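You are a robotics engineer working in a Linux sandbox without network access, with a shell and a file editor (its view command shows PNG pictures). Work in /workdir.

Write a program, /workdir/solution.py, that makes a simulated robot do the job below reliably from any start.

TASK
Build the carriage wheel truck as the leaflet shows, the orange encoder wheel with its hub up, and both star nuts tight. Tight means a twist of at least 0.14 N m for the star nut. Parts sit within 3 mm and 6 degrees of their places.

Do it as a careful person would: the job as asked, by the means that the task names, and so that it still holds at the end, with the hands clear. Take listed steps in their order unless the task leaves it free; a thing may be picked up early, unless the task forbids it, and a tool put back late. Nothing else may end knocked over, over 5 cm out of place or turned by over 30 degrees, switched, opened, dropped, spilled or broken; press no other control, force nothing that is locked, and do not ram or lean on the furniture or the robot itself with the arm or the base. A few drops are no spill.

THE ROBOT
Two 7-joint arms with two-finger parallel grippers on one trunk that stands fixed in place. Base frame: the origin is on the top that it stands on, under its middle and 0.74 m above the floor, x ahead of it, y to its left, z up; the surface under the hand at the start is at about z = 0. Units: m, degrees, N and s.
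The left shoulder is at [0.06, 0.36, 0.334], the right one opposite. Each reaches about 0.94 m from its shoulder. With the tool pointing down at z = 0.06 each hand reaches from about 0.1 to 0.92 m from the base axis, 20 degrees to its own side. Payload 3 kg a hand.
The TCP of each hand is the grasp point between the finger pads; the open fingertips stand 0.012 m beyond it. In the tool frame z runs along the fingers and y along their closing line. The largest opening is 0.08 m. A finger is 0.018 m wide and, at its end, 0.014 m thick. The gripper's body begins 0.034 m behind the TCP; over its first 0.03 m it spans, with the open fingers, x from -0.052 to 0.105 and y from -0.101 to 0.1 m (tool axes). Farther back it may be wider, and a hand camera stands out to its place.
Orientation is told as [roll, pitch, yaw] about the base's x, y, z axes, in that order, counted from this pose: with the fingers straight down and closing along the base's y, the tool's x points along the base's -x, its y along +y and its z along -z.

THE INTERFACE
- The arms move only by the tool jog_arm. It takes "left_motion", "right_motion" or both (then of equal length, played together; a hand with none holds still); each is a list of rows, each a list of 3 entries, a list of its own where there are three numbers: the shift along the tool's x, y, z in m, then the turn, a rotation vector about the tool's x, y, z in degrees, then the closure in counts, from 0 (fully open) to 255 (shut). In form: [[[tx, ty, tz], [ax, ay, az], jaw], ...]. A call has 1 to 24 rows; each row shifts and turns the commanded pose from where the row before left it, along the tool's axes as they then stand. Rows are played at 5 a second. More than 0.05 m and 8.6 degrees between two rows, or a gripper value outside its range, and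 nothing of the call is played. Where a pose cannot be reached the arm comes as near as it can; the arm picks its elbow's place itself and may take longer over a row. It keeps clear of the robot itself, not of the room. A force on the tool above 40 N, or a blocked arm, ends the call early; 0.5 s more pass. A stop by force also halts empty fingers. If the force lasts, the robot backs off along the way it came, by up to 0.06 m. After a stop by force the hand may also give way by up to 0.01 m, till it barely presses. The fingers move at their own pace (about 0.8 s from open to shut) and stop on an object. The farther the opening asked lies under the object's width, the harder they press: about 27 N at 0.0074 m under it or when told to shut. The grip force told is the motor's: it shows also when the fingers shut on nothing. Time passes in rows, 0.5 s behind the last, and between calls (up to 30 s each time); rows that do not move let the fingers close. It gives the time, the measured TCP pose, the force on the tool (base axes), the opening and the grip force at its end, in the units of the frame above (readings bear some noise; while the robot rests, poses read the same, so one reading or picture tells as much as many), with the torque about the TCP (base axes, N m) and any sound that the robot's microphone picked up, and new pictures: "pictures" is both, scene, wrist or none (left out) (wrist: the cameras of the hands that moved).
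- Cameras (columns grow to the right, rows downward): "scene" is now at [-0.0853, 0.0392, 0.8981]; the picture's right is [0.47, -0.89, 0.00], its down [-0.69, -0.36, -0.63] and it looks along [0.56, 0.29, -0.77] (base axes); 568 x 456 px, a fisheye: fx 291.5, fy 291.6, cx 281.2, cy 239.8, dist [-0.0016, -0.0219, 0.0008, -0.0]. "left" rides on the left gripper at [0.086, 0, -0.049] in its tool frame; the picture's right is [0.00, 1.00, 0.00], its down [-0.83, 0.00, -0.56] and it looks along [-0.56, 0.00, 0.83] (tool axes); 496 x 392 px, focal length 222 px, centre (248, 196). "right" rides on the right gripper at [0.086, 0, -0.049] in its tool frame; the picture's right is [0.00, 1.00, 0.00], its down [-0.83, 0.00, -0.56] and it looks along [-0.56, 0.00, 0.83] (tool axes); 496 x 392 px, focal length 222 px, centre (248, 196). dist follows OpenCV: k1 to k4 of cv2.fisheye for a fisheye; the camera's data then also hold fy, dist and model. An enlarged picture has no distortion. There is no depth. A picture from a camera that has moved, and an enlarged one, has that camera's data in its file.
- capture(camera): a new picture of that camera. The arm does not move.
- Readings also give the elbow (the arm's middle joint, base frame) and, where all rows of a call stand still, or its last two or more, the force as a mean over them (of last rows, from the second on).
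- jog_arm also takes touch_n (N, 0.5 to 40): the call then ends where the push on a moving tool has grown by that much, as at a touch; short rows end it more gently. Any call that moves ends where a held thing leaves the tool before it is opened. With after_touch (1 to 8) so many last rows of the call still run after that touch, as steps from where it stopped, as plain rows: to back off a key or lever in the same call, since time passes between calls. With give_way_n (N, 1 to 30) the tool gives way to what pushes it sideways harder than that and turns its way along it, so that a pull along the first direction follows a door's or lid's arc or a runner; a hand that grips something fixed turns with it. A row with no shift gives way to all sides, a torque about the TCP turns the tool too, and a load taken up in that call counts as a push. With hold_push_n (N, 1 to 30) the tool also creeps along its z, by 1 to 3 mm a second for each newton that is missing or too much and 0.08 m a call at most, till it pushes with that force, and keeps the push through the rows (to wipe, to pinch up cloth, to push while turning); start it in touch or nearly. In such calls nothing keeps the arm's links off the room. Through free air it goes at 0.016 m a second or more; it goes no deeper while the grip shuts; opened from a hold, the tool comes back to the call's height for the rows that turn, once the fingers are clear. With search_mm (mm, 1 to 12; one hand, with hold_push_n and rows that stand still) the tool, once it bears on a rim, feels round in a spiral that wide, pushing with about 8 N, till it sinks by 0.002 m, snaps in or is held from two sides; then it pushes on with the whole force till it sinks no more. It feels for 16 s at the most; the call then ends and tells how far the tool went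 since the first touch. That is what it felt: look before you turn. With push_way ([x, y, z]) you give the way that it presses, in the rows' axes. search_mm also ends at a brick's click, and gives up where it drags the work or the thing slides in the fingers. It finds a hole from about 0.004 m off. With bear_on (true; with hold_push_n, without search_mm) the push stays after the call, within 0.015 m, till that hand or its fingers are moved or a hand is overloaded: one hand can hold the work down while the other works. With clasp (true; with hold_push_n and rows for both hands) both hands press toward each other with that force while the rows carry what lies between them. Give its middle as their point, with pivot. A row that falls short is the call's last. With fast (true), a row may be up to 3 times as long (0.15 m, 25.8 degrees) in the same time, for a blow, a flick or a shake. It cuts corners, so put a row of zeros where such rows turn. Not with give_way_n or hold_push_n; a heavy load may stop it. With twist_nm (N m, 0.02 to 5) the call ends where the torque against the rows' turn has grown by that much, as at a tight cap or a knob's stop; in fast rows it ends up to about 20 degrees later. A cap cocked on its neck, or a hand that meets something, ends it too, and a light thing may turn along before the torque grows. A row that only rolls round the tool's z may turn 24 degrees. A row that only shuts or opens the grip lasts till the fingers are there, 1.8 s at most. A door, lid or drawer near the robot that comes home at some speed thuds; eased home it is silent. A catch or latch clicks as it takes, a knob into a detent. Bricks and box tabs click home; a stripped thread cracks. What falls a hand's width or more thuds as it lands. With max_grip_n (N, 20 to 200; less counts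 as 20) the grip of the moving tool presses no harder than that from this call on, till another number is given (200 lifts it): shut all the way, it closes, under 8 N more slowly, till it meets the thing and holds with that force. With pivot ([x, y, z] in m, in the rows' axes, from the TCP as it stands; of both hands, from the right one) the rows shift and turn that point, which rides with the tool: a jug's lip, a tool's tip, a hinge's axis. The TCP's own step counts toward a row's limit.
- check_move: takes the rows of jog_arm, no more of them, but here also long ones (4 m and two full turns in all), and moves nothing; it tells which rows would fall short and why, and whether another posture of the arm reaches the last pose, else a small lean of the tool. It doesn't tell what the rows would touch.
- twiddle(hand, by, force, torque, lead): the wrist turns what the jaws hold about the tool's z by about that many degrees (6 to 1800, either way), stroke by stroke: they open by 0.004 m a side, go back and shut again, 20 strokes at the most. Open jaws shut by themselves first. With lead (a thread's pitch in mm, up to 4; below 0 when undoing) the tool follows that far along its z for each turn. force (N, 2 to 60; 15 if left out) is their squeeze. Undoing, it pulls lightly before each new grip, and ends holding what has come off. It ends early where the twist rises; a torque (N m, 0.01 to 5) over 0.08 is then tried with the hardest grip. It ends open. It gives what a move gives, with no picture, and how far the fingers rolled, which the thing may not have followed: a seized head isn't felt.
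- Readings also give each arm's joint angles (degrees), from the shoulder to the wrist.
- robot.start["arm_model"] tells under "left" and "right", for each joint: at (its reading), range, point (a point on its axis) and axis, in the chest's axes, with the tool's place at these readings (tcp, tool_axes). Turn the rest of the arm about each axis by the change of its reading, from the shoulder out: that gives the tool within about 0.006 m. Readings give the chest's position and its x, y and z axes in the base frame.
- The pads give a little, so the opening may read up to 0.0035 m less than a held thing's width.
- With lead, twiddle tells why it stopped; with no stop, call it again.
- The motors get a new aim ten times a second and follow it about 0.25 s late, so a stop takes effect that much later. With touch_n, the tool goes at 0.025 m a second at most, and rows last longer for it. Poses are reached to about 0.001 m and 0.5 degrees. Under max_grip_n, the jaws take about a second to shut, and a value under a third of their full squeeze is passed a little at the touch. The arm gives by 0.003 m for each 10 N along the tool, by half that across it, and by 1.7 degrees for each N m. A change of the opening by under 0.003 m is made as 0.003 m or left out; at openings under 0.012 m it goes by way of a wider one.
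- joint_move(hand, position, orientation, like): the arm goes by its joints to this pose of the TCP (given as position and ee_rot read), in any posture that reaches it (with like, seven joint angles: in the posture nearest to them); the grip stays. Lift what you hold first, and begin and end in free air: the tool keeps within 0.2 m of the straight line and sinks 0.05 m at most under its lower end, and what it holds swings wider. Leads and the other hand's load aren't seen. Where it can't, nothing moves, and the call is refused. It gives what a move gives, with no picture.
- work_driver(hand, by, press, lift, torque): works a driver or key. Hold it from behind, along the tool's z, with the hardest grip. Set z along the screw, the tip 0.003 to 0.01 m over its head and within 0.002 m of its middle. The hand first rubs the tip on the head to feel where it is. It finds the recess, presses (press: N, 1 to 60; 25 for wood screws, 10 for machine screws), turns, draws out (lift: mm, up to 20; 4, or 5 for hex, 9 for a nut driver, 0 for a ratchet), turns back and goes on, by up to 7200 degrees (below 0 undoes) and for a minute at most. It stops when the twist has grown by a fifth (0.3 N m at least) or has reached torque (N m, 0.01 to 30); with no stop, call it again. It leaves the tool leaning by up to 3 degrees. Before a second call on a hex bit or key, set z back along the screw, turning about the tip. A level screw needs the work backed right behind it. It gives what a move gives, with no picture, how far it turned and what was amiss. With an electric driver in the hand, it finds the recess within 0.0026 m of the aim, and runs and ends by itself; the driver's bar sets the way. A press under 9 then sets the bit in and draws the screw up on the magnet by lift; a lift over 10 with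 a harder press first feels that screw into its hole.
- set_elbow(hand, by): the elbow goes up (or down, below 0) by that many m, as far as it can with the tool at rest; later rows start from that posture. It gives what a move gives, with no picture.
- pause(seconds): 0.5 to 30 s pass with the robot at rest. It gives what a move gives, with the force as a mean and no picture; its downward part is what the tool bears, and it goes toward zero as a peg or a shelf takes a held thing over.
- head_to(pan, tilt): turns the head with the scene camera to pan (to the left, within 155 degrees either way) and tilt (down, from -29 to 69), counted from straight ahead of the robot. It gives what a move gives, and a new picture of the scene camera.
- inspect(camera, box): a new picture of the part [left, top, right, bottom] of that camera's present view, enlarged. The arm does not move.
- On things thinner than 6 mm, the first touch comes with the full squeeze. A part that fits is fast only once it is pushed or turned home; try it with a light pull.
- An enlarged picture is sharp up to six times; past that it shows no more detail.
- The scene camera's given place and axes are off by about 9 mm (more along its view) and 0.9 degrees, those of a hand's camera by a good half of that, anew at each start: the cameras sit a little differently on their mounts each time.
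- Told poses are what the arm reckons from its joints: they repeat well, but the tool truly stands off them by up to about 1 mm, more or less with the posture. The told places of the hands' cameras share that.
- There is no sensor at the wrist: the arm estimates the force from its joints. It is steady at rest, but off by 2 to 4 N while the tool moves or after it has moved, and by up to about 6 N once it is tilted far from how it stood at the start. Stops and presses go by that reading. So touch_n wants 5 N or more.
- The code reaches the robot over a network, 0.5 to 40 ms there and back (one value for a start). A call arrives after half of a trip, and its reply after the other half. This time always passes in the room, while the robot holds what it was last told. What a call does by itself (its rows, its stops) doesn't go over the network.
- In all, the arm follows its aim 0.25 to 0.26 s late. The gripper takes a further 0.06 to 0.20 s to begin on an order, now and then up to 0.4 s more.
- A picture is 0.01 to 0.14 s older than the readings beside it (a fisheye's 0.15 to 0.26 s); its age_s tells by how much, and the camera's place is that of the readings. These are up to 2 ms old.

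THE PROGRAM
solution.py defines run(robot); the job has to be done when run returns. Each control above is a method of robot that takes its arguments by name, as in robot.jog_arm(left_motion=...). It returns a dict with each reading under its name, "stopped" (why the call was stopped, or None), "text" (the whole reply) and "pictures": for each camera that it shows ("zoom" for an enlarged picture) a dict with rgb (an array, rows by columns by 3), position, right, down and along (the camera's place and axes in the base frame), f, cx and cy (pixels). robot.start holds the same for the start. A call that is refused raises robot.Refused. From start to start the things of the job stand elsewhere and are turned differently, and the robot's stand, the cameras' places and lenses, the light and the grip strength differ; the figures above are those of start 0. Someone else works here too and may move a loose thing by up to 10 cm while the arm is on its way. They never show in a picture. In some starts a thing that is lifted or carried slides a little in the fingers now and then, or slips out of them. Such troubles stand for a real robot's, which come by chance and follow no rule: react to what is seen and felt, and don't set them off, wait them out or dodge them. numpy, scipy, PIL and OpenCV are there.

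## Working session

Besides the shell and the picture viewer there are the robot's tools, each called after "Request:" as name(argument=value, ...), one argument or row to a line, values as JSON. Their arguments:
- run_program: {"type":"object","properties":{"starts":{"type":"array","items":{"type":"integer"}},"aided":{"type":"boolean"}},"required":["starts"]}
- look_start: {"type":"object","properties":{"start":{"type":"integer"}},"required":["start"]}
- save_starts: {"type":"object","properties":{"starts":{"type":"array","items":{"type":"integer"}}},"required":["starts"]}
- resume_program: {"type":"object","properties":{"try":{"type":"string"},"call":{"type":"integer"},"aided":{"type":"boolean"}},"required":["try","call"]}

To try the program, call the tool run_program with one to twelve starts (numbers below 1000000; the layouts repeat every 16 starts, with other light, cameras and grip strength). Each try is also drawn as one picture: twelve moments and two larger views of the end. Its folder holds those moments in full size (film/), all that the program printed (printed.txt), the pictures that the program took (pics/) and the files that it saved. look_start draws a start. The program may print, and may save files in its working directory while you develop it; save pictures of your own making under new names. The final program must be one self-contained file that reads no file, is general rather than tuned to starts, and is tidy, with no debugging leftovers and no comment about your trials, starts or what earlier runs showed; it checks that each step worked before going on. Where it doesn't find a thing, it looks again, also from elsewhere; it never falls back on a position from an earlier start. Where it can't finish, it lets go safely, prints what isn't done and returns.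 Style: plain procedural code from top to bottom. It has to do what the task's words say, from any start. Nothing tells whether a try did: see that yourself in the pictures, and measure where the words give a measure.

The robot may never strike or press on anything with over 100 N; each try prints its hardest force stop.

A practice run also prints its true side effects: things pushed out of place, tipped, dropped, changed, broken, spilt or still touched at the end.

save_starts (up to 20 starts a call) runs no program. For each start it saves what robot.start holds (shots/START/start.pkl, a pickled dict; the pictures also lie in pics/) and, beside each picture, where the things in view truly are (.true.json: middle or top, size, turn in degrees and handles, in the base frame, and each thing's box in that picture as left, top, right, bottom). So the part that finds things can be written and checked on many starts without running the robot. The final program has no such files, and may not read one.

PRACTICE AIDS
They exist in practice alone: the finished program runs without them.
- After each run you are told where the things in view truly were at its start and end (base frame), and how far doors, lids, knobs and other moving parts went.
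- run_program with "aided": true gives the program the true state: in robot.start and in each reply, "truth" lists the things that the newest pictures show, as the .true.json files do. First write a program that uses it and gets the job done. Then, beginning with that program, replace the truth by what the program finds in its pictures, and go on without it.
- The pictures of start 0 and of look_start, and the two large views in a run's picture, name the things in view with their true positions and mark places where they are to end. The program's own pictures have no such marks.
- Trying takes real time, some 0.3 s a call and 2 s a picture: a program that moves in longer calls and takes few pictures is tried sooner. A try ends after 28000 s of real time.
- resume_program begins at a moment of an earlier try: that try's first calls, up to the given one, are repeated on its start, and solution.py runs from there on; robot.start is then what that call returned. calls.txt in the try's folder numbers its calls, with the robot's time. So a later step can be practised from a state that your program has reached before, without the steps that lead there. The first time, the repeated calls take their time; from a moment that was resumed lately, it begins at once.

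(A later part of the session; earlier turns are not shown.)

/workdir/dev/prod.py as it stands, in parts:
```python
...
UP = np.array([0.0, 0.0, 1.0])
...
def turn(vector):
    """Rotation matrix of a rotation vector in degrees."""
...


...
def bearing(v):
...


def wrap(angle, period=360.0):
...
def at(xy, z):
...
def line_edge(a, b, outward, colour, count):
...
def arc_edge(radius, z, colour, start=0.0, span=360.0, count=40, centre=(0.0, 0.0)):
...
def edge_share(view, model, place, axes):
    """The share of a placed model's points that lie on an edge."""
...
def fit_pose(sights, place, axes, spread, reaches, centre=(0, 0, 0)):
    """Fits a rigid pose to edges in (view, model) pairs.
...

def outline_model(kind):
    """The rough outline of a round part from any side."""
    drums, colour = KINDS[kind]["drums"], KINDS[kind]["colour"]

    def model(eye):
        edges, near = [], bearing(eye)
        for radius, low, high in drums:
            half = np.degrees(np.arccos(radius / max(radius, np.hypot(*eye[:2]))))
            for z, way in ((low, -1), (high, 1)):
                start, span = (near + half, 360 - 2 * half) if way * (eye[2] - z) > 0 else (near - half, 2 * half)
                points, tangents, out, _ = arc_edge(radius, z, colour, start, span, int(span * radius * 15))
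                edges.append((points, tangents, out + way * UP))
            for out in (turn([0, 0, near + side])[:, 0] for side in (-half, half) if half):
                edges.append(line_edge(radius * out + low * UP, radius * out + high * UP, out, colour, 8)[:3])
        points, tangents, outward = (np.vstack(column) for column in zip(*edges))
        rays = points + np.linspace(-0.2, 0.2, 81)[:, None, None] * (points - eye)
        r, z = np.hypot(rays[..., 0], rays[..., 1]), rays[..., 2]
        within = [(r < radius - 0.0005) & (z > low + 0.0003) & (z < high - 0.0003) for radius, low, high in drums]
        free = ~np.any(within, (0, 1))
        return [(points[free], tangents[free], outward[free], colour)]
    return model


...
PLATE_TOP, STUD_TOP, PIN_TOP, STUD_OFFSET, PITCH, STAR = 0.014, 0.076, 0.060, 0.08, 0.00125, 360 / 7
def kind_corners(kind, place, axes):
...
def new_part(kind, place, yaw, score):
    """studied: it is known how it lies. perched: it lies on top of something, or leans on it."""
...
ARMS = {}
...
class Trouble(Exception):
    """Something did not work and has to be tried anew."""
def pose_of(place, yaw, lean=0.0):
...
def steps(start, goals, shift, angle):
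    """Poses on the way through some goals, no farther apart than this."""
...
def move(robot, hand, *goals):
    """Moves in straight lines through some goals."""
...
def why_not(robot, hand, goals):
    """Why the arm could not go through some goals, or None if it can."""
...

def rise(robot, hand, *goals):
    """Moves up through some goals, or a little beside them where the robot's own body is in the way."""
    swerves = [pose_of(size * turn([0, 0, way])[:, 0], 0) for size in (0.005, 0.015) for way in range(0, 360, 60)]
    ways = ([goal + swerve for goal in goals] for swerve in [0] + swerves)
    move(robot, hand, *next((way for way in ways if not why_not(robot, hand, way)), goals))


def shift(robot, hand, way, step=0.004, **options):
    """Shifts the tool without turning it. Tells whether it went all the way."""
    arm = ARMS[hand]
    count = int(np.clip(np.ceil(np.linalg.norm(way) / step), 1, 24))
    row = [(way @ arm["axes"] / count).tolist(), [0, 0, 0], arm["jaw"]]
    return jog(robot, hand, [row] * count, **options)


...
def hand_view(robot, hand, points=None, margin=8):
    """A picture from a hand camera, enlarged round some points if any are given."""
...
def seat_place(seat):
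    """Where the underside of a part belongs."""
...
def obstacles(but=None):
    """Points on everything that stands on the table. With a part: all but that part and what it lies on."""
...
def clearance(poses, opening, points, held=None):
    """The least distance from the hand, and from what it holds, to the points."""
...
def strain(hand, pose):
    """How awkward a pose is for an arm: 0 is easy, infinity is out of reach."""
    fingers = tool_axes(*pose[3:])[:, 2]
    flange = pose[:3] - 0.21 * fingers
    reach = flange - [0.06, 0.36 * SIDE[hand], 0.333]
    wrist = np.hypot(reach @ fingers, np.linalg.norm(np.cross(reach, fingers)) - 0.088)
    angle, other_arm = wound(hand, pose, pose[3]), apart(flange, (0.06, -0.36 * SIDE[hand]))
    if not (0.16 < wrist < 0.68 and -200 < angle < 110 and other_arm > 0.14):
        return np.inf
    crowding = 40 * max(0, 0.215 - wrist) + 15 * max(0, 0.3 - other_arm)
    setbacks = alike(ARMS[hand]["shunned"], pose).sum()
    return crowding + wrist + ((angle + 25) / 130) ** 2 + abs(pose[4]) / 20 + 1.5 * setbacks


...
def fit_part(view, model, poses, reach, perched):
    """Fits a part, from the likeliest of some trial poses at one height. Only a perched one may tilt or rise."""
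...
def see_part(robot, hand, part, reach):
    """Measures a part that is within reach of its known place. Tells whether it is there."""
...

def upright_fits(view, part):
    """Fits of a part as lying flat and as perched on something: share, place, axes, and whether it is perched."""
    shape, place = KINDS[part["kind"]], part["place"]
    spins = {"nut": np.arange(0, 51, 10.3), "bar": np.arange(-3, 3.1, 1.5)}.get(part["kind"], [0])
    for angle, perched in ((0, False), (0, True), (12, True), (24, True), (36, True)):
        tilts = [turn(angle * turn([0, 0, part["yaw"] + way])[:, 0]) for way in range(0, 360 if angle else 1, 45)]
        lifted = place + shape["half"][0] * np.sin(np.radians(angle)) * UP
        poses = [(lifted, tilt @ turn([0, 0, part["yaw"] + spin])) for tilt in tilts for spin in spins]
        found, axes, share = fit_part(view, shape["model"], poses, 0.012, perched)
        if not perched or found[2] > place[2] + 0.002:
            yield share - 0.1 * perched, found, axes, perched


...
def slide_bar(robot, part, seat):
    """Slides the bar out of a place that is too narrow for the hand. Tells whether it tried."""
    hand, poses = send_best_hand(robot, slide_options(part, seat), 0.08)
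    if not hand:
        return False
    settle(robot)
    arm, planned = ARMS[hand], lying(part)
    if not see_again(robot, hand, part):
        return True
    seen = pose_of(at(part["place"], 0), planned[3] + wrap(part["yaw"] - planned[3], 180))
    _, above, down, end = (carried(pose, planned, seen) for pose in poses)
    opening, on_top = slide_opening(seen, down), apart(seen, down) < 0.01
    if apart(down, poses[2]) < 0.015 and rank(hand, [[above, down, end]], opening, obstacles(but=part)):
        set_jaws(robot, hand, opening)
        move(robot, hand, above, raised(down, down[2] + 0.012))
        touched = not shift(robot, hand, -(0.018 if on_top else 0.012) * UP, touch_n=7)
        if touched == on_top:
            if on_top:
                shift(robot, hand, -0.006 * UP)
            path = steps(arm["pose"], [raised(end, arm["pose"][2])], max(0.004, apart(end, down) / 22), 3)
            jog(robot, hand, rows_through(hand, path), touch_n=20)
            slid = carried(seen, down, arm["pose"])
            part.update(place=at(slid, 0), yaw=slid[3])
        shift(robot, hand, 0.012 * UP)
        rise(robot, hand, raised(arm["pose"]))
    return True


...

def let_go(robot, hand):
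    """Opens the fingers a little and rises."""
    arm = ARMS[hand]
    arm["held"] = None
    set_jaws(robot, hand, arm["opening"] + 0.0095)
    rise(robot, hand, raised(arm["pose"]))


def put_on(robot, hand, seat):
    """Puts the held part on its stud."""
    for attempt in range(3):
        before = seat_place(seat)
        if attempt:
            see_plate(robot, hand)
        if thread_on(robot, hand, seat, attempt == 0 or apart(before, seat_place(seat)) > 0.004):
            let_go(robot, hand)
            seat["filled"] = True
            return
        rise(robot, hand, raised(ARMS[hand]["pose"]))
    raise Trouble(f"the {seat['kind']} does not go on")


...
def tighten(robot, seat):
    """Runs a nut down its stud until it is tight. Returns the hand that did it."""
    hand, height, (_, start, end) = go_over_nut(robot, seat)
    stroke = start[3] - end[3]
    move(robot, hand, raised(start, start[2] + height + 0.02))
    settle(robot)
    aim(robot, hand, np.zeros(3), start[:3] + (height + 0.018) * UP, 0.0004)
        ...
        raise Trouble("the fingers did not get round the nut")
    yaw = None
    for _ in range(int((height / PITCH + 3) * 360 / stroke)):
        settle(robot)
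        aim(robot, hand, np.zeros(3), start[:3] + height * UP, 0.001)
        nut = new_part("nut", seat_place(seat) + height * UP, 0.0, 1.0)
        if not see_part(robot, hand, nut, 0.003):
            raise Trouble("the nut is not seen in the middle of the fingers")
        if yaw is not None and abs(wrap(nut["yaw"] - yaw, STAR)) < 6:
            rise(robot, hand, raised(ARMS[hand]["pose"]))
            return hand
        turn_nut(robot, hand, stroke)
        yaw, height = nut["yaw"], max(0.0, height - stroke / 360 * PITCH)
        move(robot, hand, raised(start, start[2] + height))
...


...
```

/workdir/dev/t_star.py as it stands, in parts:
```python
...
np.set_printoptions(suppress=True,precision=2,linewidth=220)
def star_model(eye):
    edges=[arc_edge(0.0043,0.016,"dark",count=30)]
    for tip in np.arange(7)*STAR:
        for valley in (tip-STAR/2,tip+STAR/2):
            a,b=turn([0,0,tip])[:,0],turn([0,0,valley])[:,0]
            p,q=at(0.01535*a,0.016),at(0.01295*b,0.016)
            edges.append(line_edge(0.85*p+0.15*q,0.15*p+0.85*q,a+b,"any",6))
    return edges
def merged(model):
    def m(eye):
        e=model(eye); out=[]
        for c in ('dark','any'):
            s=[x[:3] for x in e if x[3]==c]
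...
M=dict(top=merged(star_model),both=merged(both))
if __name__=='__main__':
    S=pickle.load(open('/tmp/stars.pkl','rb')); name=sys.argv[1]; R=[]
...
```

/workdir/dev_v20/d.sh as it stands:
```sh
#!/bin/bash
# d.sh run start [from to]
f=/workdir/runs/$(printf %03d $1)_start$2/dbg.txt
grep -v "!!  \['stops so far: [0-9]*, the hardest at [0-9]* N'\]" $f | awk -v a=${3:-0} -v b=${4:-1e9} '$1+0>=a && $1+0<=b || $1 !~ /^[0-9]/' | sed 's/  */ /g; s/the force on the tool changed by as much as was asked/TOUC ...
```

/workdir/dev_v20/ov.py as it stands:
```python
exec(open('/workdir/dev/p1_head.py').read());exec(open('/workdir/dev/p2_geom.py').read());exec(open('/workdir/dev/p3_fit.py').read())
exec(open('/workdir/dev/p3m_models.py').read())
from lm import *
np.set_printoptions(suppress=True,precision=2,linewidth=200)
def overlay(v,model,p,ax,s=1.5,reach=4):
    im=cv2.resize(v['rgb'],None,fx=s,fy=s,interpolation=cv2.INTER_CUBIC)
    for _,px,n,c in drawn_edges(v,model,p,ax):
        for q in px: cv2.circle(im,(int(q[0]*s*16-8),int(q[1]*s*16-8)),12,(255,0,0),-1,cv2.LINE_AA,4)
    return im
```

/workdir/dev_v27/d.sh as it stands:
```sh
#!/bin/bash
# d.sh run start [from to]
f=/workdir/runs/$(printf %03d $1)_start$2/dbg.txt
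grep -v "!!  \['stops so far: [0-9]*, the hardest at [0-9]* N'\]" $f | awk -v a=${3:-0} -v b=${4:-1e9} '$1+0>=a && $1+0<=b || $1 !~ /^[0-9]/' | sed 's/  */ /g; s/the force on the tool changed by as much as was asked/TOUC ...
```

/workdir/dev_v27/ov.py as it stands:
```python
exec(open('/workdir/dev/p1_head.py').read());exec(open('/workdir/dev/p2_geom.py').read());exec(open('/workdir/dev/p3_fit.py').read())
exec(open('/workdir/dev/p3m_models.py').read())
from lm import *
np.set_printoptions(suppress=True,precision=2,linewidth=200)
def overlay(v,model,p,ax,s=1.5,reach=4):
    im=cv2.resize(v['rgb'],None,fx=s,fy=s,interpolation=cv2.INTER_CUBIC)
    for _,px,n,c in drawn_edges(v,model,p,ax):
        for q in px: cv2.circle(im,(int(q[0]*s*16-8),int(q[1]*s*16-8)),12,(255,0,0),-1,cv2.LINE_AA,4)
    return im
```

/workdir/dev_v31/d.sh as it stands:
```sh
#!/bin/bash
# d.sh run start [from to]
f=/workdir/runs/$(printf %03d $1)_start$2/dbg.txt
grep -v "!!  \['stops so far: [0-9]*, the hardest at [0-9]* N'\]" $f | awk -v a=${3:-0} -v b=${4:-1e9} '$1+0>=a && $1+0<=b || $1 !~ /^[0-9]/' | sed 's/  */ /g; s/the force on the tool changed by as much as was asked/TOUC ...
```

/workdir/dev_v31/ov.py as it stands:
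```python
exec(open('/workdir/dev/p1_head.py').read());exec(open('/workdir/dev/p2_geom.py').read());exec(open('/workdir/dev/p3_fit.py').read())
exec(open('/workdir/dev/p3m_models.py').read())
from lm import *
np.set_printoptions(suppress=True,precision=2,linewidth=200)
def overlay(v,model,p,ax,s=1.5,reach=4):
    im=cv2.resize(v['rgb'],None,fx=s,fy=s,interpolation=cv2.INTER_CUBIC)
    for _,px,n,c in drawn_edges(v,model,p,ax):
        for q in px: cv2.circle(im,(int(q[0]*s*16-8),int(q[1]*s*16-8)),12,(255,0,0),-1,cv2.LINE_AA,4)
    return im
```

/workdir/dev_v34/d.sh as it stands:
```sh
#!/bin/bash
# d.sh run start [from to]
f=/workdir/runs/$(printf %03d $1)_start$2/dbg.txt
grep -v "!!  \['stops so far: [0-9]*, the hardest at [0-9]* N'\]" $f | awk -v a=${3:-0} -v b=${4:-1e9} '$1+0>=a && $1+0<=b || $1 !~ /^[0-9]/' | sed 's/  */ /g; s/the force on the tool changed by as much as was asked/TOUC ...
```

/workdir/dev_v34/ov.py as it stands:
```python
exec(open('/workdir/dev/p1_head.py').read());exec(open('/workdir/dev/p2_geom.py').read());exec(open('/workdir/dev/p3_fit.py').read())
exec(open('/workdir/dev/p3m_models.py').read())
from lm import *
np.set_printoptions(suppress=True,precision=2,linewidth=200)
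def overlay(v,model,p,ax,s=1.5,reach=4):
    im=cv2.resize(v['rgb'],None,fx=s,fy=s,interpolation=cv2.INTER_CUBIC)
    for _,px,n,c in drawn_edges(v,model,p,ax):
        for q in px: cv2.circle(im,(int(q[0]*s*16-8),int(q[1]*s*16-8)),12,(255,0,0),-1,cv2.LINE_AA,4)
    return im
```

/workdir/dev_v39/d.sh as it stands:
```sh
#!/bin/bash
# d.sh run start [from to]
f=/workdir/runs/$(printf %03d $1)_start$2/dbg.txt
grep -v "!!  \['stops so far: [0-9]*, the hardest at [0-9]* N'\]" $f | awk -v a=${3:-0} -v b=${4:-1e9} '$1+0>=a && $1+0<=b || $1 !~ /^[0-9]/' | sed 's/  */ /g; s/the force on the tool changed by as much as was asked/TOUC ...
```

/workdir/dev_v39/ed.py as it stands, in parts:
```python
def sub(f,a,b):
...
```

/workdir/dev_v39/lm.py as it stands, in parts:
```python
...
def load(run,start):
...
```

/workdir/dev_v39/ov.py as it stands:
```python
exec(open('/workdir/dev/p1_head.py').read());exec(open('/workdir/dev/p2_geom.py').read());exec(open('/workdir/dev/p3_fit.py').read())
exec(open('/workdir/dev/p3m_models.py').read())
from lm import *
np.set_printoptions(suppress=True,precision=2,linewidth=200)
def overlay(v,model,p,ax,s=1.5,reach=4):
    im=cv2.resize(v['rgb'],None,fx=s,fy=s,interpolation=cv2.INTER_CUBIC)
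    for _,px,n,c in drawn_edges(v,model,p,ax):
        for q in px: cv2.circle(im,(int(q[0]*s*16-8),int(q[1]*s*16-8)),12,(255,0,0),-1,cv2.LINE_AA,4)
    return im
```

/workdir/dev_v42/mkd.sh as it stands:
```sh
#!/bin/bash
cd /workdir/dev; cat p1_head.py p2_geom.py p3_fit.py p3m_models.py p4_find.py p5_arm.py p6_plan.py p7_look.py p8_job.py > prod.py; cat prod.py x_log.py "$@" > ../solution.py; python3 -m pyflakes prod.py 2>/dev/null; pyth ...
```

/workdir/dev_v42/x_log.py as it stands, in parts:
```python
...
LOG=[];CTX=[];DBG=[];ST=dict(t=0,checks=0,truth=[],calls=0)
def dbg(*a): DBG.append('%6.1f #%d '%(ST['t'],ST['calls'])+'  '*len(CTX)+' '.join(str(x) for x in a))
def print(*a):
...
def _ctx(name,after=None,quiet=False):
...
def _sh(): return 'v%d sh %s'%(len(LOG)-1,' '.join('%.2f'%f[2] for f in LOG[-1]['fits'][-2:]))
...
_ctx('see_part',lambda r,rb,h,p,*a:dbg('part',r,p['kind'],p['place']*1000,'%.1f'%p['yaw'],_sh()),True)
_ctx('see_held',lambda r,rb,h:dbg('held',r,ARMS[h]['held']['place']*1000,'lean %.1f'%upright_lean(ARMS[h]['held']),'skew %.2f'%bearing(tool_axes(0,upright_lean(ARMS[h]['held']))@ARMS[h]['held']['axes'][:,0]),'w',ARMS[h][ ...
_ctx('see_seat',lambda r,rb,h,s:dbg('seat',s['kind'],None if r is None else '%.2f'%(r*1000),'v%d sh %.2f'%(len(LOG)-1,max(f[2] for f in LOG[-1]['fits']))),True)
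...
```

```bash
cd /workdir/dev; mkdir -p ../dev_v43; cp p*.py ../dev_v43/; cat > e60.py <<'E'
from ed import *
# A: wider swerves
a=open('p5_arm.py').read()
i=a.index('def rise('); j=a.index('def shift(')
a=a[:i]+'''def rise(robot, hand, *goals):
    """Moves up through some goals, or beside them where the robot's own body is in the way."""
    arm = ARMS[hand]
    for size in (0, 0.005, 0.015, 0.04, 0.07, 0.1):
        for angle in range(0, 360 if size else 1, 45):
            way = [goal + pose_of(size * turn([0, 0, angle])[:, 0], 0) for goal in goals]
            poses = steps(arm["pose"], way, 0.005, 5)
            if size < 0.02 or clearance(poses, arm["opening"], obstacles(), arm["held"]) > 0.002:
                if not why_not(robot, hand, way):
                    return move(robot, hand, *way)
    return move(robot, hand, *goals)


'''+a[j:]
open('p5_arm.py','w').write(a)
sub('p6_plan.py','crowding = 40 * max(0, 0.215 - wrist)','crowding = 60 * max(0, 0.23 - wrist)')
sub('p8_job.py','''            let_go(robot, hand)
            seat["filled"] = True
''','''            seat["filled"] = True
            let_go(robot, hand)
''')
# B: star
sub('p3m_models.py','''def outline_model(kind):''','''def star_model(eye):
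    """The rim of a nut's top face, which shows whether that face is dark or glares."""
    edges = [arc_edge(0.0043, 0.016, "dark", count=30)]
    for tip in np.arange(7) * STAR:
        for valley in (tip - STAR / 2, tip + STAR / 2):
            a, b = turn([0, 0, tip])[:, 0], turn([0, 0, valley])[:, 0]
            p, q = at(0.01535 * a, 0.016), at(0.01295 * b, 0.016)
            edges.append(line_edge(0.85 * p + 0.15 * q, 0.15 * p + 0.85 * q, a + b, "any", 6))
    return edges


def outline_model(kind):''')
sub('p7_look.py','''def upright_fits(view, part):''','''def see_star(robot, hand, place):
    """How far the star of the nut between the fingers is turned, or None if the picture leaves that in doubt."""
    view = hand_view(robot, hand, kind_corners("nut", place, np.eye(3)), 9)
    spins = np.arange(26) * STAR / 26
    place, _, share = fit_part(view, nut_model, [(place, turn([0, 0, spin])) for spin in spins[::3]], 0.003, False)
    if share < 0.45:
        raise Trouble("the nut is not seen in the middle of the fingers")
    shares = [edge_share(view, star_model, place, turn([0, 0, spin])) for spin in spins]
    best = np.argmax(shares)
    return spins[best] if shares[best] > shares[best - 13] + 0.1 else None


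def upright_fits(view, part):''')
sub('p8_job.py','''    yaw = None
    for _ in range(int(''','''    spin = None
    for _ in range(int(''')
sub('p8_job.py','''        nut = new_part("nut", seat_place(seat) + height * UP, 0.0, 1.0)
        if not see_part(robot, hand, nut, 0.003):
            raise Trouble("the nut is not seen in the middle of the fingers")
        if yaw is not None and abs(wrap(nut["yaw"] - yaw, STAR)) < 6:
''','''        before, spin = spin, see_star(robot, hand, seat_place(seat) + height * UP)
        if before is not None and spin is not None and abs(wrap(spin - before, STAR)) < 7:
''')
sub('p8_job.py','''        yaw, height = nut["yaw"], max(0.0, height - stroke / 360 * PITCH)''','''        height = max(0.0, height - stroke / 360 * PITCH)''')
# C
sub('p8_job.py','shift(robot, hand, -0.006 * UP)','shift(robot, hand, -0.0045 * UP)')
sub('x_log.py',"_ctx('see_held'","_ctx('see_star',lambda r,rb,h,p:dbg('star',r if r is None else round(r,1),(LOG[-1]['fits'][-1][0]-p)*1000,_sh()),True)\n_ctx('see_held'")
E
PYTHONPATH=. python3 e60.py; ./mkd.sh; awk 'length>120' prod.py; cat t_star0.py; ls -la /tmp/stars.pkl; W=260 ./d.sh 054 151 | grep -n -B12 -A12 "slid to" | head -60
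```

```text
1907 prod.py
import glob,pickle,re
OUT=[]
for f in sorted(glob.glob('/workdir/runs/*/log.pkl')):
    run,start=map(int,re.findall(r'(\d+)_start(\d+)',f)[0])
    if run not in (35,36,37,45,46,52,54): continue
    L=pickle.load(open(f,'rb')); seq=[]
    for i,v in enumerate(L):
        if v['tag']=='tighten/see_part': seq.append(dict({k:v[k] for k in ('rgb','f','cx','cy','place','axes','tool')},fit=v['fits'][-1],name=f'{run}:{start}:{i}'))
        elif seq: OUT.append(seq); seq=[]
pickle.dump(OUT,open('/tmp/stars.pkl','wb')); print(len(OUT),sum(map(len,OUT)))
-rw-r--r-- 1 agent agent 169060888 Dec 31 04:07 /tmp/stars.pklgrep: /workdir/runs/044_start151/dbg.txt: No such file or directory
```

```bash
cd /workdir/dev; export OMP_NUM_THREADS=1; W=260 ./d.sh 54 151 | grep -B14 -A6 "slid to" | head -60; cat > t_star2.py <<'E'
exec(open('prod.py').read())
import pickle,sys
S=pickle.load(open('/tmp/stars.pkl','rb')); k=int(sys.argv[1])
n=bad=none=0
for seq in S[k::2]:
    if not (seq[0]['name'].startswith(('54','52'))): continue
    R=[]
    for o in seq:
        v=dict(o,rgb=cv2.imdecode(o['rgb'],1)); hand_view=lambda *a:v
        try: s=see_star(None,None,o['fit'][0]+np.random.randn(3)*0.0004)
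        except Trouble: s=-999
        R.append(np.nan if s is None else s)
    R=np.array(R); d=np.abs(wrap(np.diff(R),STAR)); n+=len(R); none+=np.isnan(R).sum()+(R==-999).sum()
    if not (d[-1]<7 and (d[:-1]>=7).all()): print(seq[0]['name'],d.round())
print(n,none)
E
python3 t_star2.py 0 & python3 t_star2.py 1; wait
```

```text
 377.9 #399 lowered [266.2 55.9 54.2 y93.7 l-0.3] to 53.6
 377.9 #399 let_go right
 382.9 #404 goto right [320.3 57.0 135.0 y1.9 l0.0] of 60 checks 52 elbows [[-11, 59, 49], [16, -26, 63]]
 383.9 #406 plate right [265.85 55.97 0.14] 91.95 v86 sh 0.78 0.78
 383.9 #407 seat encoder 0.28 v87 sh 0.84
 383.9 #407 fill ('bar', 0)
 383.9 #407 pick ('bar', 0)
 383.9 #407 look_about
 383.9 #407 slide_bar ('bar', '') ('bar', 0)
 393.1 #410 goto right [348.9 -101.1 23.9 y-2.0 l15.0] of 62 checks 53 elbows [[-11, 59, 49], [21, -27, 61]]
 394.1 #412 stock 88 nut(403,186)3.0 bar(372,36)2.8
 394.1 #413 part True bar [372.79 36.58 -0.08] 73.2 v89 sh 1.00
 398.8 #417 !! ['row 5 (right hand): TOUCH'] [('[373.3 37.6 23.7 y-16.8 l14.9]', 0.0796, [-1.2, 0.1, 0.9])]
 400.6 #419 !! ['row 2 (right hand): the force on the tool passed its limit at 40 N (the readings are from after the stop); the commanded pose is now the measured one'] [('[373.8 37.1 23.6 y-16.5 l14.6]', 0.0796, [0.7, -0.9, 2.2])]
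 402.8 #422 slid to [373.8 37.1 0. ] 73.52520695979297
 402.8 #422 look_about
 402.8 #422 slide_bar ('bar', '') ('bar', 0)
 410.9 #425 goto right [352.0 -101.2 23.9 y-1.5 l15.0] of 55 checks 55 elbows [[-11, 59, 49], [20, -27, 61]]
 411.9 #427 stock 90 nut(404,185)3.0 bar(373,36)2.5
 411.9 #428 part True bar [374.31 37.21 -0.15] 73.0 v91 sh 1.00
 417.1 #432 !! ['row 5 (right hand): TOUCH'] [('[374.5 37.1 23.7 y-17.0 l14.7]', 0.0796, [-0.8, -0.7, 1.5])]
 426.3 #437 slid to [353.4 -99.9 0. ] 87.89999999999999
 426.3 #437 look_about
 430.8 #440 goto right [353.4 -99.9 14.0 y87.9 l0.0] of 1 checks 57 elbows [[-11, 59, 49], [12, -30, 65]]
 431.8 #442 stock 92 nut(446,-200)2.2 bar(355,-91)5.0
 431.8 #443 part True bar [356.46 -89.48 -0.07] 82.7 v93 sh 1.00
 435.5 #447 part True bar [356.56 -89.68 -0.14] 82.7 v94 sh 0.99
 435.5 #447 aim [ 0.34 -0.32 -0.46]
54:142:107 [26.]
52:126:103 [24. 24. 24. 26. 24. 26. 26. 24. 24. 26. 24. 26. 24.]
52:136:137 [26. 24. 26. 26. 26. 24. 26. 26. 26. 26. 26. 24. 26. 26. 26. 26.  6.  0.]
54:142:113 [ 4. 26. 26. 26. 24. 24. 26.]
442 1Traceback (most recent call last):
  File "/workdir/dev/t_star2.py", line 14, in <module>
    if not (d[-1]<7 and (d[:-1]>=7).all()): print(seq[0]['name'],d.round())
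            ~^^^^
IndexError: index -1 is out of bounds for axis 0 with size 0
```

```bash
cd /workdir/dev; export OMP_NUM_THREADS=1; W=200 ./d.sh 54 142 | grep -n -A60 "tighten" | grep -v " aim " | head -60; cat t_nv.py
```

```text
240: 471.6 #525 tighten ('nut', -1)
241- 477.4 #528 goto right [185.9 64.8 135.0 y108.0 l0.0] of 40 checks 78 elbows [[2, 33, 66], [6, -25, 64]]
242- 478.4 #530 plate right [201.39 11.21 0.06] 18.10 v105 sh 0.55 0.55
243- 478.4 #531 seat nut 7.48 v106 sh 0.66
244- 483.1 #533 goto right [125.3 -13.6 79.1 y40.7 l0.0] of 103 checks 79 elbows [[2, 33, 66], [11, -32, 66]]
247- 490.9 #542 part True nut [125.52 -13.55 69.67] 26.1 v107 sh 0.59
249- 503.2 #549 part True nut [125.59 -13.66 69.14] 29.2 v108 sh 0.52
250- 506.6 #553 goto right [185.7 64.6 135.0 y108.1 l0.0] of 40 checks 81 elbows [[2, 33, 66], [6, -25, 64]]
251- 507.6 #555 plate right [201.42 11.24 -0.09] 18.20 v109 sh 0.52 0.52
252- 507.6 #556 seat nut 7.09 v110 sh 0.66
253- 507.6 #556 >>> Trouble: the nut is not down.
254- 507.6 #556 recover
255- 510.4 #558 fill ('nut', -1)
256: 510.4 #558 tighten ('nut', -1)
257- 513.8 #561 goto right [181.6 76.7 135.0 y108.2 l15.0] of 40 checks 83 elbows [[2, 33, 66], [3, -22, 63]]
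258- 514.8 #563 plate right [201.39 10.98 -0.07] 18.14 v111 sh 0.68 0.68
259- 514.8 #564 seat nut 6.78 v112 sh 0.77
260- 519.6 #566 goto right [125.4 -13.9 78.9 y40.7 l0.0] of 103 checks 84 elbows [[2, 33, 66], [11, -32, 65]]
263- 527.4 #575 part True nut [125.32 -13.66 68.9 ] 0.5 v113 sh 0.57
265- 541.9 #584 part True nut [125.12 -13.93 68.57] 26.8 v114 sh 0.59
267- 554.8 #591 part True nut [125.37 -14.6 68.03] -0.1 v115 sh 0.58
269- 571.3 #602 part True nut [125.24 -14.86 67.59] 26.4 v116 sh 0.57
271- 586.2 #611 part True nut [124.93 -15.2 67.21] 0.2 v117 sh 0.58
273- 598.9 #618 part True nut [124.79 -15.17 66.56] 23.0 v118 sh 0.54
275- 612.0 #625 part True nut [124.75 -15.11 66.39] 40.4 v119 sh 0.46
277- 626.5 #634 part True nut [124.39 -14.77 65.8 ] 41.4 v120 sh 0.46
278- 629.9 #638 goto right [181.7 76.4 135.0 y108.1 l15.0] of 40 checks 86 elbows [[2, 33, 66], [4, -22, 63]]
279- 630.9 #640 plate right [200.9 10.17 -0.21] 18.44 v121 sh 0.70 0.71
280- 630.9 #641 seat nut 4.06 v122 sh 0.77
281- 630.9 #641 >>> Trouble: the nut is not down.
282- 630.9 #641 recover
283- 633.2 #643 fill ('nut', -1)
284: 633.2 #643 tighten ('nut', -1)
285- 636.8 #646 goto right [184.9 63.4 135.0 y108.4 l0.0] of 40 checks 88 elbows [[2, 33, 66], [7, -25, 64]]
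286- 637.8 #648 plate right [200.51 10.27 0.03] 18.47 v123 sh 0.55 0.55
287- 637.8 #649 seat nut 3.67 v124 sh 0.58
288- 643.1 #651 goto right [124.6 -15.1 79.0 y40.8 l0.0] of 103 checks 89 elbows [[2, 33, 66], [11, -32, 66]]
291- 650.9 #660 part False nut [124.63 -15.07 65.7 ] 0.0 v125 sh 0.43
292- 650.9 #660 >>> Trouble: the nut is not seen in the middle of the fingers.
293- 650.9 #660 recover
294- 653.0 #664 fill ('nut', -1)
295: 653.0 #664 tighten ('nut', -1)
296- 657.8 #667 goto right [184.5 63.5 135.0 y108.5 l0.0] of 40 checks 92 elbows [[2, 33, 66], [6, -26, 64]]
297- 658.8 #669 plate right [200.41 10.21 0.03] 18.44 v126 sh 0.53 0.53
298- 658.8 #670 seat nut 3.91 v127 sh 0.57
299- 662.8 #672 goto right [124.5 -15.1 79.0 y10.8 l0.0] of 103 checks 93 elbows [[2, 33, 66], [11, -32, 65]]
302- 675.8 #687 part True nut [124.81 -14.64 65.81] 25.8 v128 sh 0.86
304- 688.5 #694 part True nut [124.69 -14.87 65.32] -0.1 v129 sh 0.83
306- 704.6 #705 part True nut [124.54 -15.01 64.92] 25.2 v130 sh 0.84
308- 717.1 #712 part True nut [124.69 -15.17 64.52] 0.0 v131 sh 0.83
310- 729.4 #719 part True nut [124.61 -15.13 64.01] 25.4 v132 sh 0.88
312- 741.8 #726 part True nut [124.47 -15.13 63.47] -1.2 v133 sh 0.84
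314- 754.1 #733 part True nut [124.72 -15.07 63.15] 24.9 v134 sh 0.84
316- 766.8 #740 part True nut [124.79 -15.1 62.72] -0.2 v135 sh 0.85
318- 779.1 #747 part True nut [124.46 -15.12 62.29] 24.5 v136 sh 0.81
320- 791.7 #754 part True nut [124.4 -14.94 61.84] 27.1 v137 sh 0.77
321- 794.3 #758 goto right [184.4 63.5 135.0 y108.4 l0.0] of 40 checks 95 elbows [[2, 33, 66], [6, -25, 64]]
322- 795.3 #760 plate right [200.41 9.92 -0.12] 18.49 v138 sh 0.51 0.52
323- 795.3 #761 seat nut -0.02 v139 sh 0.57
324- 795.3 #761 fill ('nut', 1)
exec(open('ov.py').read())
import sys
ims=[];C={}
for a in sys.argv[1:]:
    r,s,i=map(int,a.split(':'))
    if (r,s) not in C: C[r,s]=load(r,s)
    v=C[r,s][i]; p,ax,sh=v['fits'][-1]
    im=overlay(v,nut_model,p,ax); cv2.putText(im,'%s %.1f %.2f'%(a,bearing(ax[:,0]),sh),(5,25),0,0.8,(255,255,0),2); ims.append(im)
grid(ims,3,520)
```

```bash
cd /workdir/dev; export OMP_NUM_THREADS=1; cat > t_star3.py <<'E'
exec(open('prod.py').read())
import pickle,sys,time
np.set_printoptions(suppress=True,precision=2,linewidth=220)
S=pickle.load(open('/tmp/stars.pkl','rb'))
spins=np.arange(26)*STAR/26
def v0(view,place):
    place,_,share=fit_part(view,nut_model,[(place,turn([0,0,s])) for s in spins[::3]],0.003,False)
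    sh=[edge_share(view,star_model,place,turn([0,0,s])) for s in spins]; b=np.argmax(sh)
    return spins[b],sh[b],sh[b-13],place
def v1(view,place):
    place,axes,share=fit_part(view,star_model,[(place,turn([0,0,s])) for s in spins[::3]],0.003,False)
    return bearing(axes[:,0])%STAR,share,edge_share(view,star_model,place,axes@turn([0,0,STAR/2])),place
def v2(view,place):
    f=[fit_pose([(view,star_model)],place,turn([0,0,s]),[0.001,0.001,0.0004,1e-4,1e-4,4],(12,6,3,3)) for s in np.arange(6)*STAR/6]
    b=max(range(6),key=lambda i:f[i][2])
    return bearing(f[b][1][:,0])%STAR,f[b][2],f[b-3][2],f[b][0]
if __name__=='__main__':
  for seq in S:
    if not seq[0]['name'].startswith('54:142:1'): continue
    for o in seq[:8]:
        v=dict(o,rgb=cv2.imdecode(o['rgb'],1)); out=''
        for f in (v0,v1,v2):
            t=time.time()
            for k in range(2):
                r=f(v,o['fit'][0]+np.random.randn(3)*0.0004); out+=' %4.1f %.2f/%.2f'%r[:3]
            out+=' (%.1fs)|'%((time.time()-t)/2)
        print(o['name'],out)
E
python3 t_star3.py; python3 t_nv.py 54:142:107 54:142:108 54:142:113 54:142:114 54:142:119 54:142:120
```

```text
54:142:107  25.7 0.96/0.38 25.7 0.96/0.38 (0.4s)| 25.9 0.96/0.37 25.9 0.97/0.35 (0.2s)| 25.8 0.97/0.46 25.8 0.97/0.41 (0.3s)|
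54:142:108   0.0 0.86/0.42  0.0 0.90/0.40 (0.4s)|  0.9 0.99/0.39  1.0 0.97/0.39 (0.2s)|  1.0 0.97/0.39  1.0 0.97/0.44 (0.3s)|
54:142:113   0.0 0.87/0.39  2.0 0.83/0.39 (0.4s)|  0.9 0.96/0.36  0.9 0.96/0.36 (0.2s)|  0.9 0.96/0.44  0.9 0.96/0.44 (0.3s)|
54:142:114  25.7 0.84/0.40 25.7 0.86/0.40 (0.4s)| 26.3 0.96/0.39 26.3 0.93/0.39 (0.1s)| 26.4 0.96/0.37 26.2 0.94/0.46 (0.2s)|
54:142:115   0.0 0.90/0.40  0.0 0.92/0.39 (0.3s)|  0.2 0.96/0.35  0.2 0.99/0.36 (0.1s)|  0.2 0.96/0.44  0.2 0.98/0.43 (0.2s)|
54:142:116  25.7 0.84/0.35 25.7 0.86/0.33 (0.3s)| 26.2 0.97/0.33 26.2 0.98/0.33 (0.1s)| 26.2 0.96/0.48 26.2 0.95/0.48 (0.2s)|
54:142:117   0.0 0.89/0.37  0.0 0.86/0.37 (0.3s)| 51.4 0.98/0.39  0.0 0.98/0.39 (0.1s)|  0.0 0.97/0.36 51.2 0.94/0.43 (0.2s)|
54:142:118  23.7 0.86/0.38 23.7 0.77/0.39 (0.4s)| 23.3 0.93/0.34 23.3 0.95/0.35 (0.1s)| 23.5 0.94/0.66 23.1 0.95/0.39 (0.2s)|
54:142:119   0.0 0.87/0.34  0.0 0.87/0.33 (0.3s)| 51.1 0.97/0.34 51.1 0.99/0.35 (0.2s)| 51.3 0.98/0.29 51.1 0.95/0.37 (0.3s)|
54:142:120  25.7 0.82/0.39 25.7 0.94/0.40 (0.4s)| 25.2 0.96/0.37 25.2 0.96/0.37 (0.2s)| 25.0 0.96/0.44 25.0 0.96/0.43 (0.3s)|
54:142:125  25.7 0.93/0.29 25.7 0.93/0.30 (0.4s)| 25.2 0.90/0.30 25.2 0.95/0.32 (0.2s)| 25.1 0.95/0.41 25.1 0.94/0.37 (0.3s)|
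54:142:128  25.7 0.89/0.44 25.7 0.83/0.43 (0.4s)| 25.4 0.89/0.41 25.5 0.89/0.40 (0.1s)| 25.7 0.89/0.43 25.7 0.89/0.44 (0.3s)|
54:142:129   0.0 0.95/0.38  0.0 0.89/0.38 (0.3s)| 50.9 0.96/0.36 50.9 0.98/0.38 (0.1s)| 50.9 0.98/0.37 50.7 0.99/0.44 (0.2s)|
54:142:130  25.7 0.89/0.40 25.7 0.89/0.39 (0.3s)| 24.8 0.88/0.42 24.9 0.90/0.39 (0.1s)| 25.2 0.92/0.40 25.1 0.92/0.42 (0.2s)|
54:142:131   0.0 0.96/0.41  0.0 0.94/0.40 (0.3s)| 51.2 0.96/0.40 51.2 0.99/0.40 (0.1s)| 51.2 0.99/0.43 51.0 0.97/0.45 (0.2s)|
54:142:132  25.7 0.89/0.46 25.7 0.89/0.45 (0.3s)| 25.3 0.92/0.42 25.4 0.92/0.41 (0.1s)| 25.4 0.92/0.44 25.5 0.91/0.45 (0.2s)|
54:142:133  49.5 0.89/0.42 49.5 0.93/0.42 (0.2s)| 49.8 0.95/0.43 49.9 0.96/0.40 (0.1s)| 49.9 0.98/0.39 49.9 0.96/0.37 (0.2s)|
54:142:134  25.7 0.87/0.39 25.7 0.89/0.39 (0.2s)| 25.2 0.92/0.39 25.2 0.93/0.39 (0.1s)| 25.3 0.93/0.43 25.4 0.93/0.46 (0.2s)|
54:142:135   0.0 0.93/0.37  0.0 0.96/0.37 (0.2s)| 51.0 0.99/0.39 51.0 0.98/0.39 (0.1s)| 51.2 0.99/0.38 51.0 0.99/0.37 (0.2s)|
54:142:153  13.8 0.87/0.30 13.8 0.87/0.31 (0.2s)| 13.1 0.89/0.32 13.1 0.91/0.31 (0.1s)| 13.0 0.91/0.37 13.2 0.90/0.35 (0.2s)|
54:142:154  39.6 0.89/0.33 39.6 0.88/0.34 (0.2s)| 38.9 0.91/0.36 38.7 0.91/0.37 (0.1s)| 38.7 0.90/0.38 39.2 0.91/0.90 (0.2s)|
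54:142:155  13.8 0.87/0.31 13.8 0.88/0.30 (0.2s)| 13.0 0.94/0.28 13.0 0.93/0.29 (0.1s)| 12.9 0.93/0.42 13.1 0.94/0.39 (0.2s)|
54:142:156  39.6 0.88/0.35 39.6 0.87/0.35 (0.2s)| 38.3 0.93/0.33 38.3 0.94/0.32 (0.1s)| 38.5 0.93/0.41 38.7 0.94/0.91 (0.1s)|
54:142:157  11.9 0.87/0.32 11.9 0.81/0.36 (0.2s)| 11.1 0.89/0.31 11.1 0.89/0.32 (0.1s)| 11.2 0.89/0.38 11.2 0.90/0.37 (0.1s)|
54:142:158  39.6 0.93/0.33 39.6 0.90/0.36 (0.2s)| 39.4 0.94/0.35 39.4 0.94/0.34 (0.1s)| 39.4 0.94/0.36 39.4 0.96/0.38 (0.1s)|
54:142:159  13.8 0.86/0.32 13.8 0.86/0.33 (0.2s)| 12.9 0.89/0.32 12.9 0.88/0.32 (0.1s)| 12.8 0.90/0.41 13.0 0.91/0.32 (0.1s)|
54:142:160  37.6 0.86/0.35 39.6 0.84/0.37 (0.2s)| 38.4 0.92/0.36 38.4 0.92/0.37 (0.1s)| 38.7 0.93/0.89 38.4 0.92/0.35 (0.1s)|
```

View /workdir/pics/m.png

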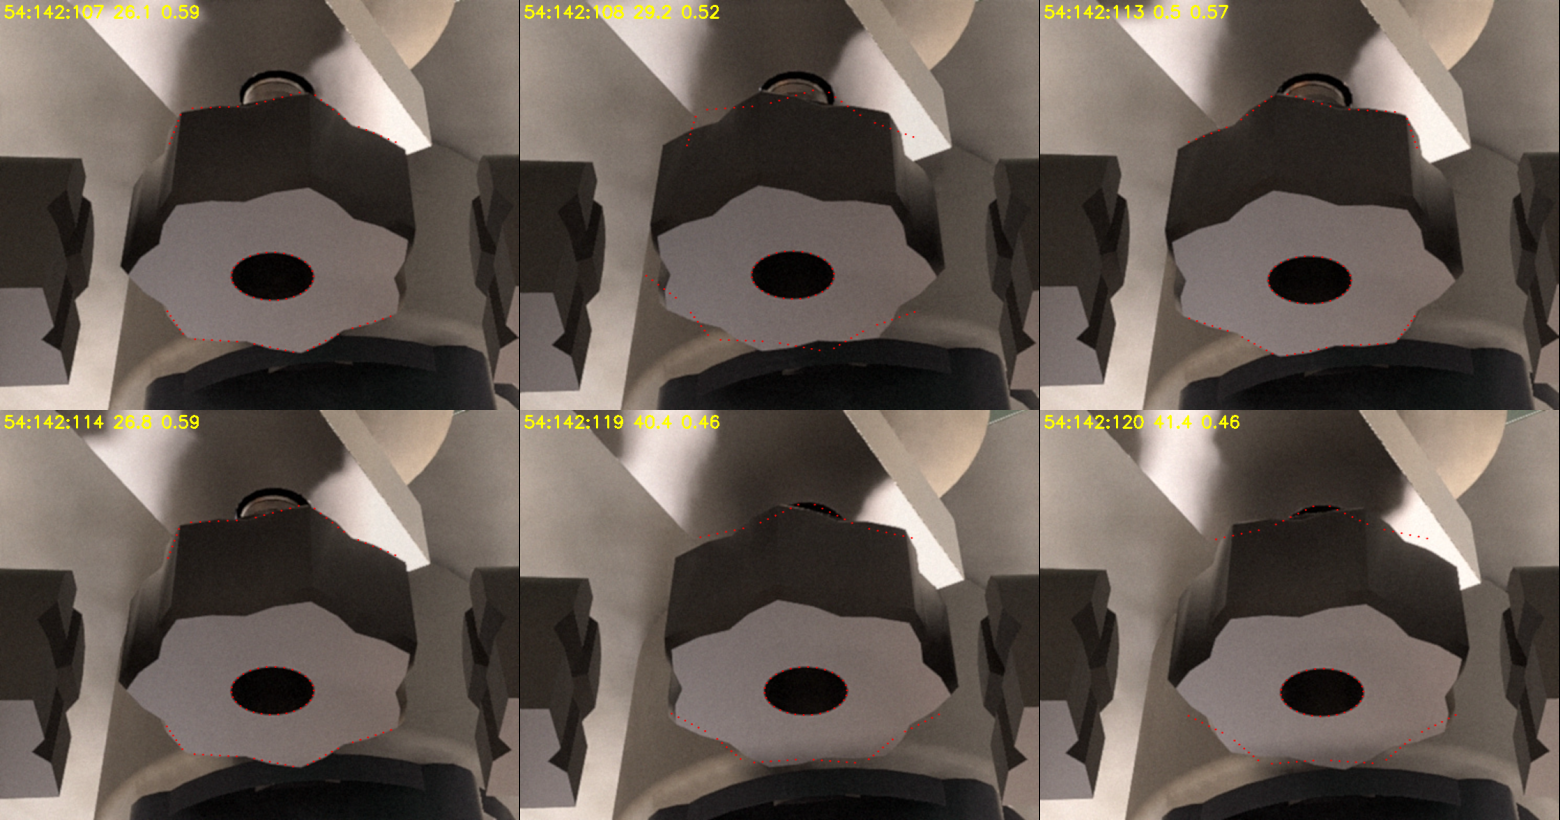

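```bash
cd /workdir/dev; export OMP_NUM_THREADS=1; cat > t_star4.py <<'E'
import sys
k=int(sys.argv[1]); __name__='x'
exec(open('t_star3.py').read())
REF=dict(pickle.load(open('/tmp/star_top.pkl','rb')))
A=[]
for seq in S[k::2]:
    ref=REF[seq[0]['name']]
    for o,r0 in zip(seq,ref):
        v=dict(o,rgb=cv2.imdecode(o['rgb'],1)); r=v1(v,o['fit'][0]+np.random.randn(3)*0.0007)
        d=abs(wrap(r[0]-r0[0],STAR)); A.append((d,r[1],r[2],r[1]-r[2]))
        if d>4 or r[1]<0.5 or r[1]-r[2]<0.2: print(o['name'],'%.1f %.2f/%.2f'%r[:3],r0,flush=True)
A=np.array(A); print(len(A),np.percentile(A,[0,1,50,99,100],axis=0))
E
python3 t_star4.py 0 > /tmp/o0 & python3 t_star4.py 1 > /tmp/o1; wait; cat /tmp/o0 /tmp/o1
```

```text
37:88:139 5.7 0.61/0.51 [5.93 0.84 0.54 6.41 0.84]
46:108:145 13.3 0.52/0.32 [15.82  0.74  0.37 16.33  0.73]
1244 [[0.   0.52 0.21 0.11]
 [0.01 0.69 0.25 0.32]
 [0.5  0.91 0.35 0.55]
 [1.26 0.99 0.5  0.68]
 [2.48 1.   0.54 0.7 ]]
35:62:138 45.9 0.15/0.11 [41.54  0.2   0.12 39.93  0.17]
37:90:132 11.2 0.30/0.23 [17.8   0.29  0.29 17.78  0.3 ]
37:90:165 31.0 0.23/0.16 [29.67  0.21  0.15 29.08  0.21]
1239 [[0.   0.15 0.11 0.04]
 [0.01 0.69 0.26 0.33]
 [0.51 0.9  0.36 0.53]
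 [1.28 0.98 0.5  0.67]
 [6.64 1.   0.58 0.7 ]]
```

```bash
cd /workdir/dev; python3 t_nv.py 37:88:139 46:108:145 35:62:138 37:90:132 37:90:165
```

```text
(no output)
```

View /workdir/pics/m.png

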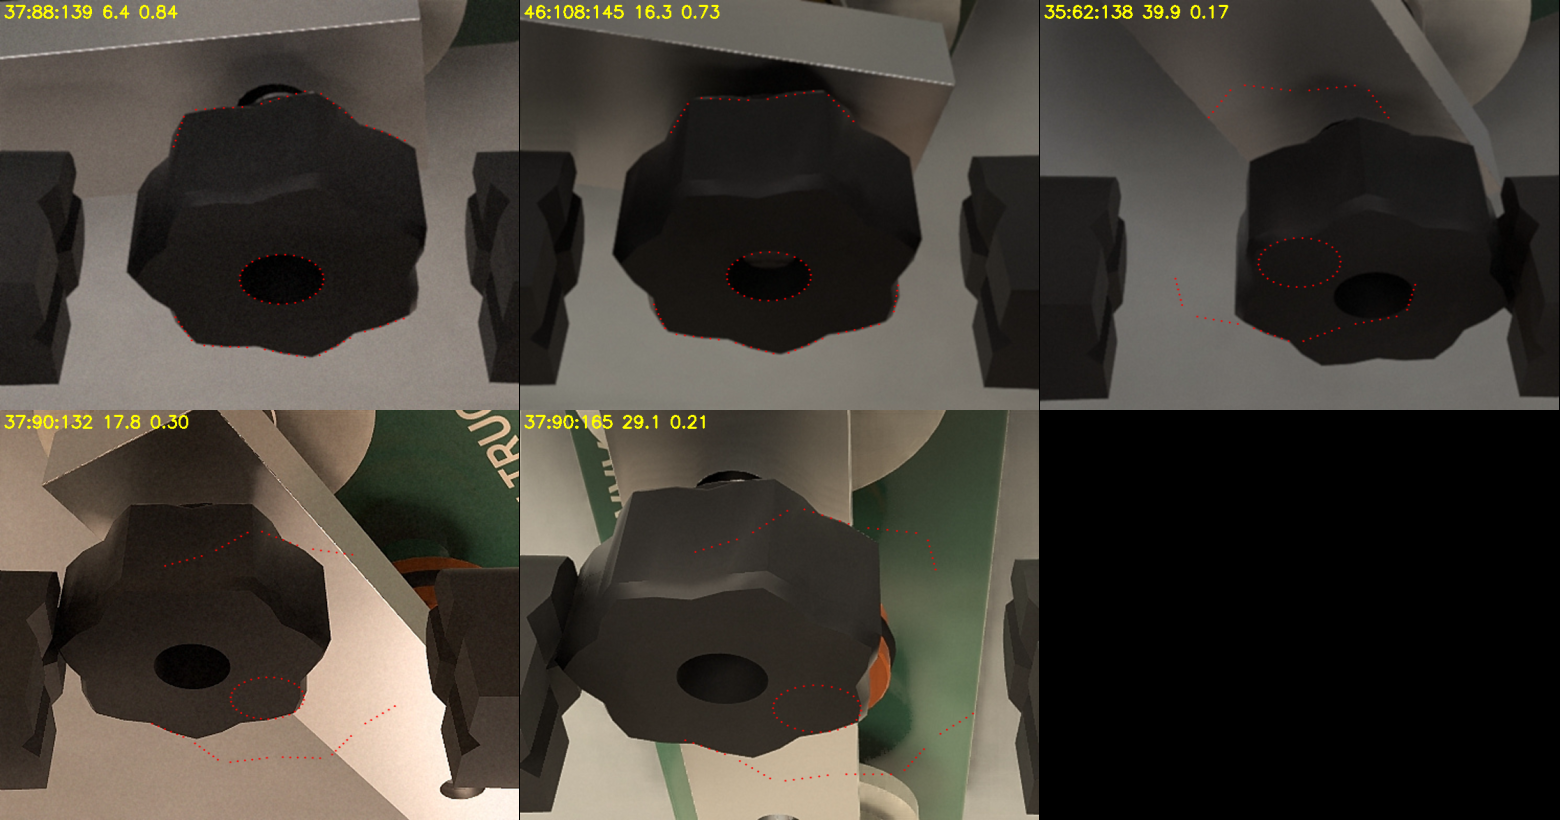

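```bash
cd /workdir/dev; cat > e61.py <<'E'
from ed import *
a=open('p7_look.py').read()
i=a.index('def see_star('); j=a.index('def upright_fits(')
a=a[:i]+'''def see_star(robot, hand, place):
    """How far the star of the nut between the fingers is turned."""
    view = hand_view(robot, hand, kind_corners("nut", place, np.eye(3)), 9)
    poses = [(place, turn([0, 0, spin])) for spin in np.arange(0, 51, 5.7)]
    _, axes, share = fit_part(view, star_model, poses, 0.003, False)
    if share < 0.45:
        raise Trouble("the nut is not seen in the middle of the fingers")
    return bearing(axes[:, 0])


'''+a[j:]
open('p7_look.py','w').write(a)
sub('p8_job.py','if before is not None and spin is not None and abs(wrap(spin - before, STAR)) < 7:','if before is not None and abs(wrap(spin - before, STAR)) < 6:')
E
PYTHONPATH=. python3 e61.py; ./mkd.sh
```

```text
1905 prod.py
```

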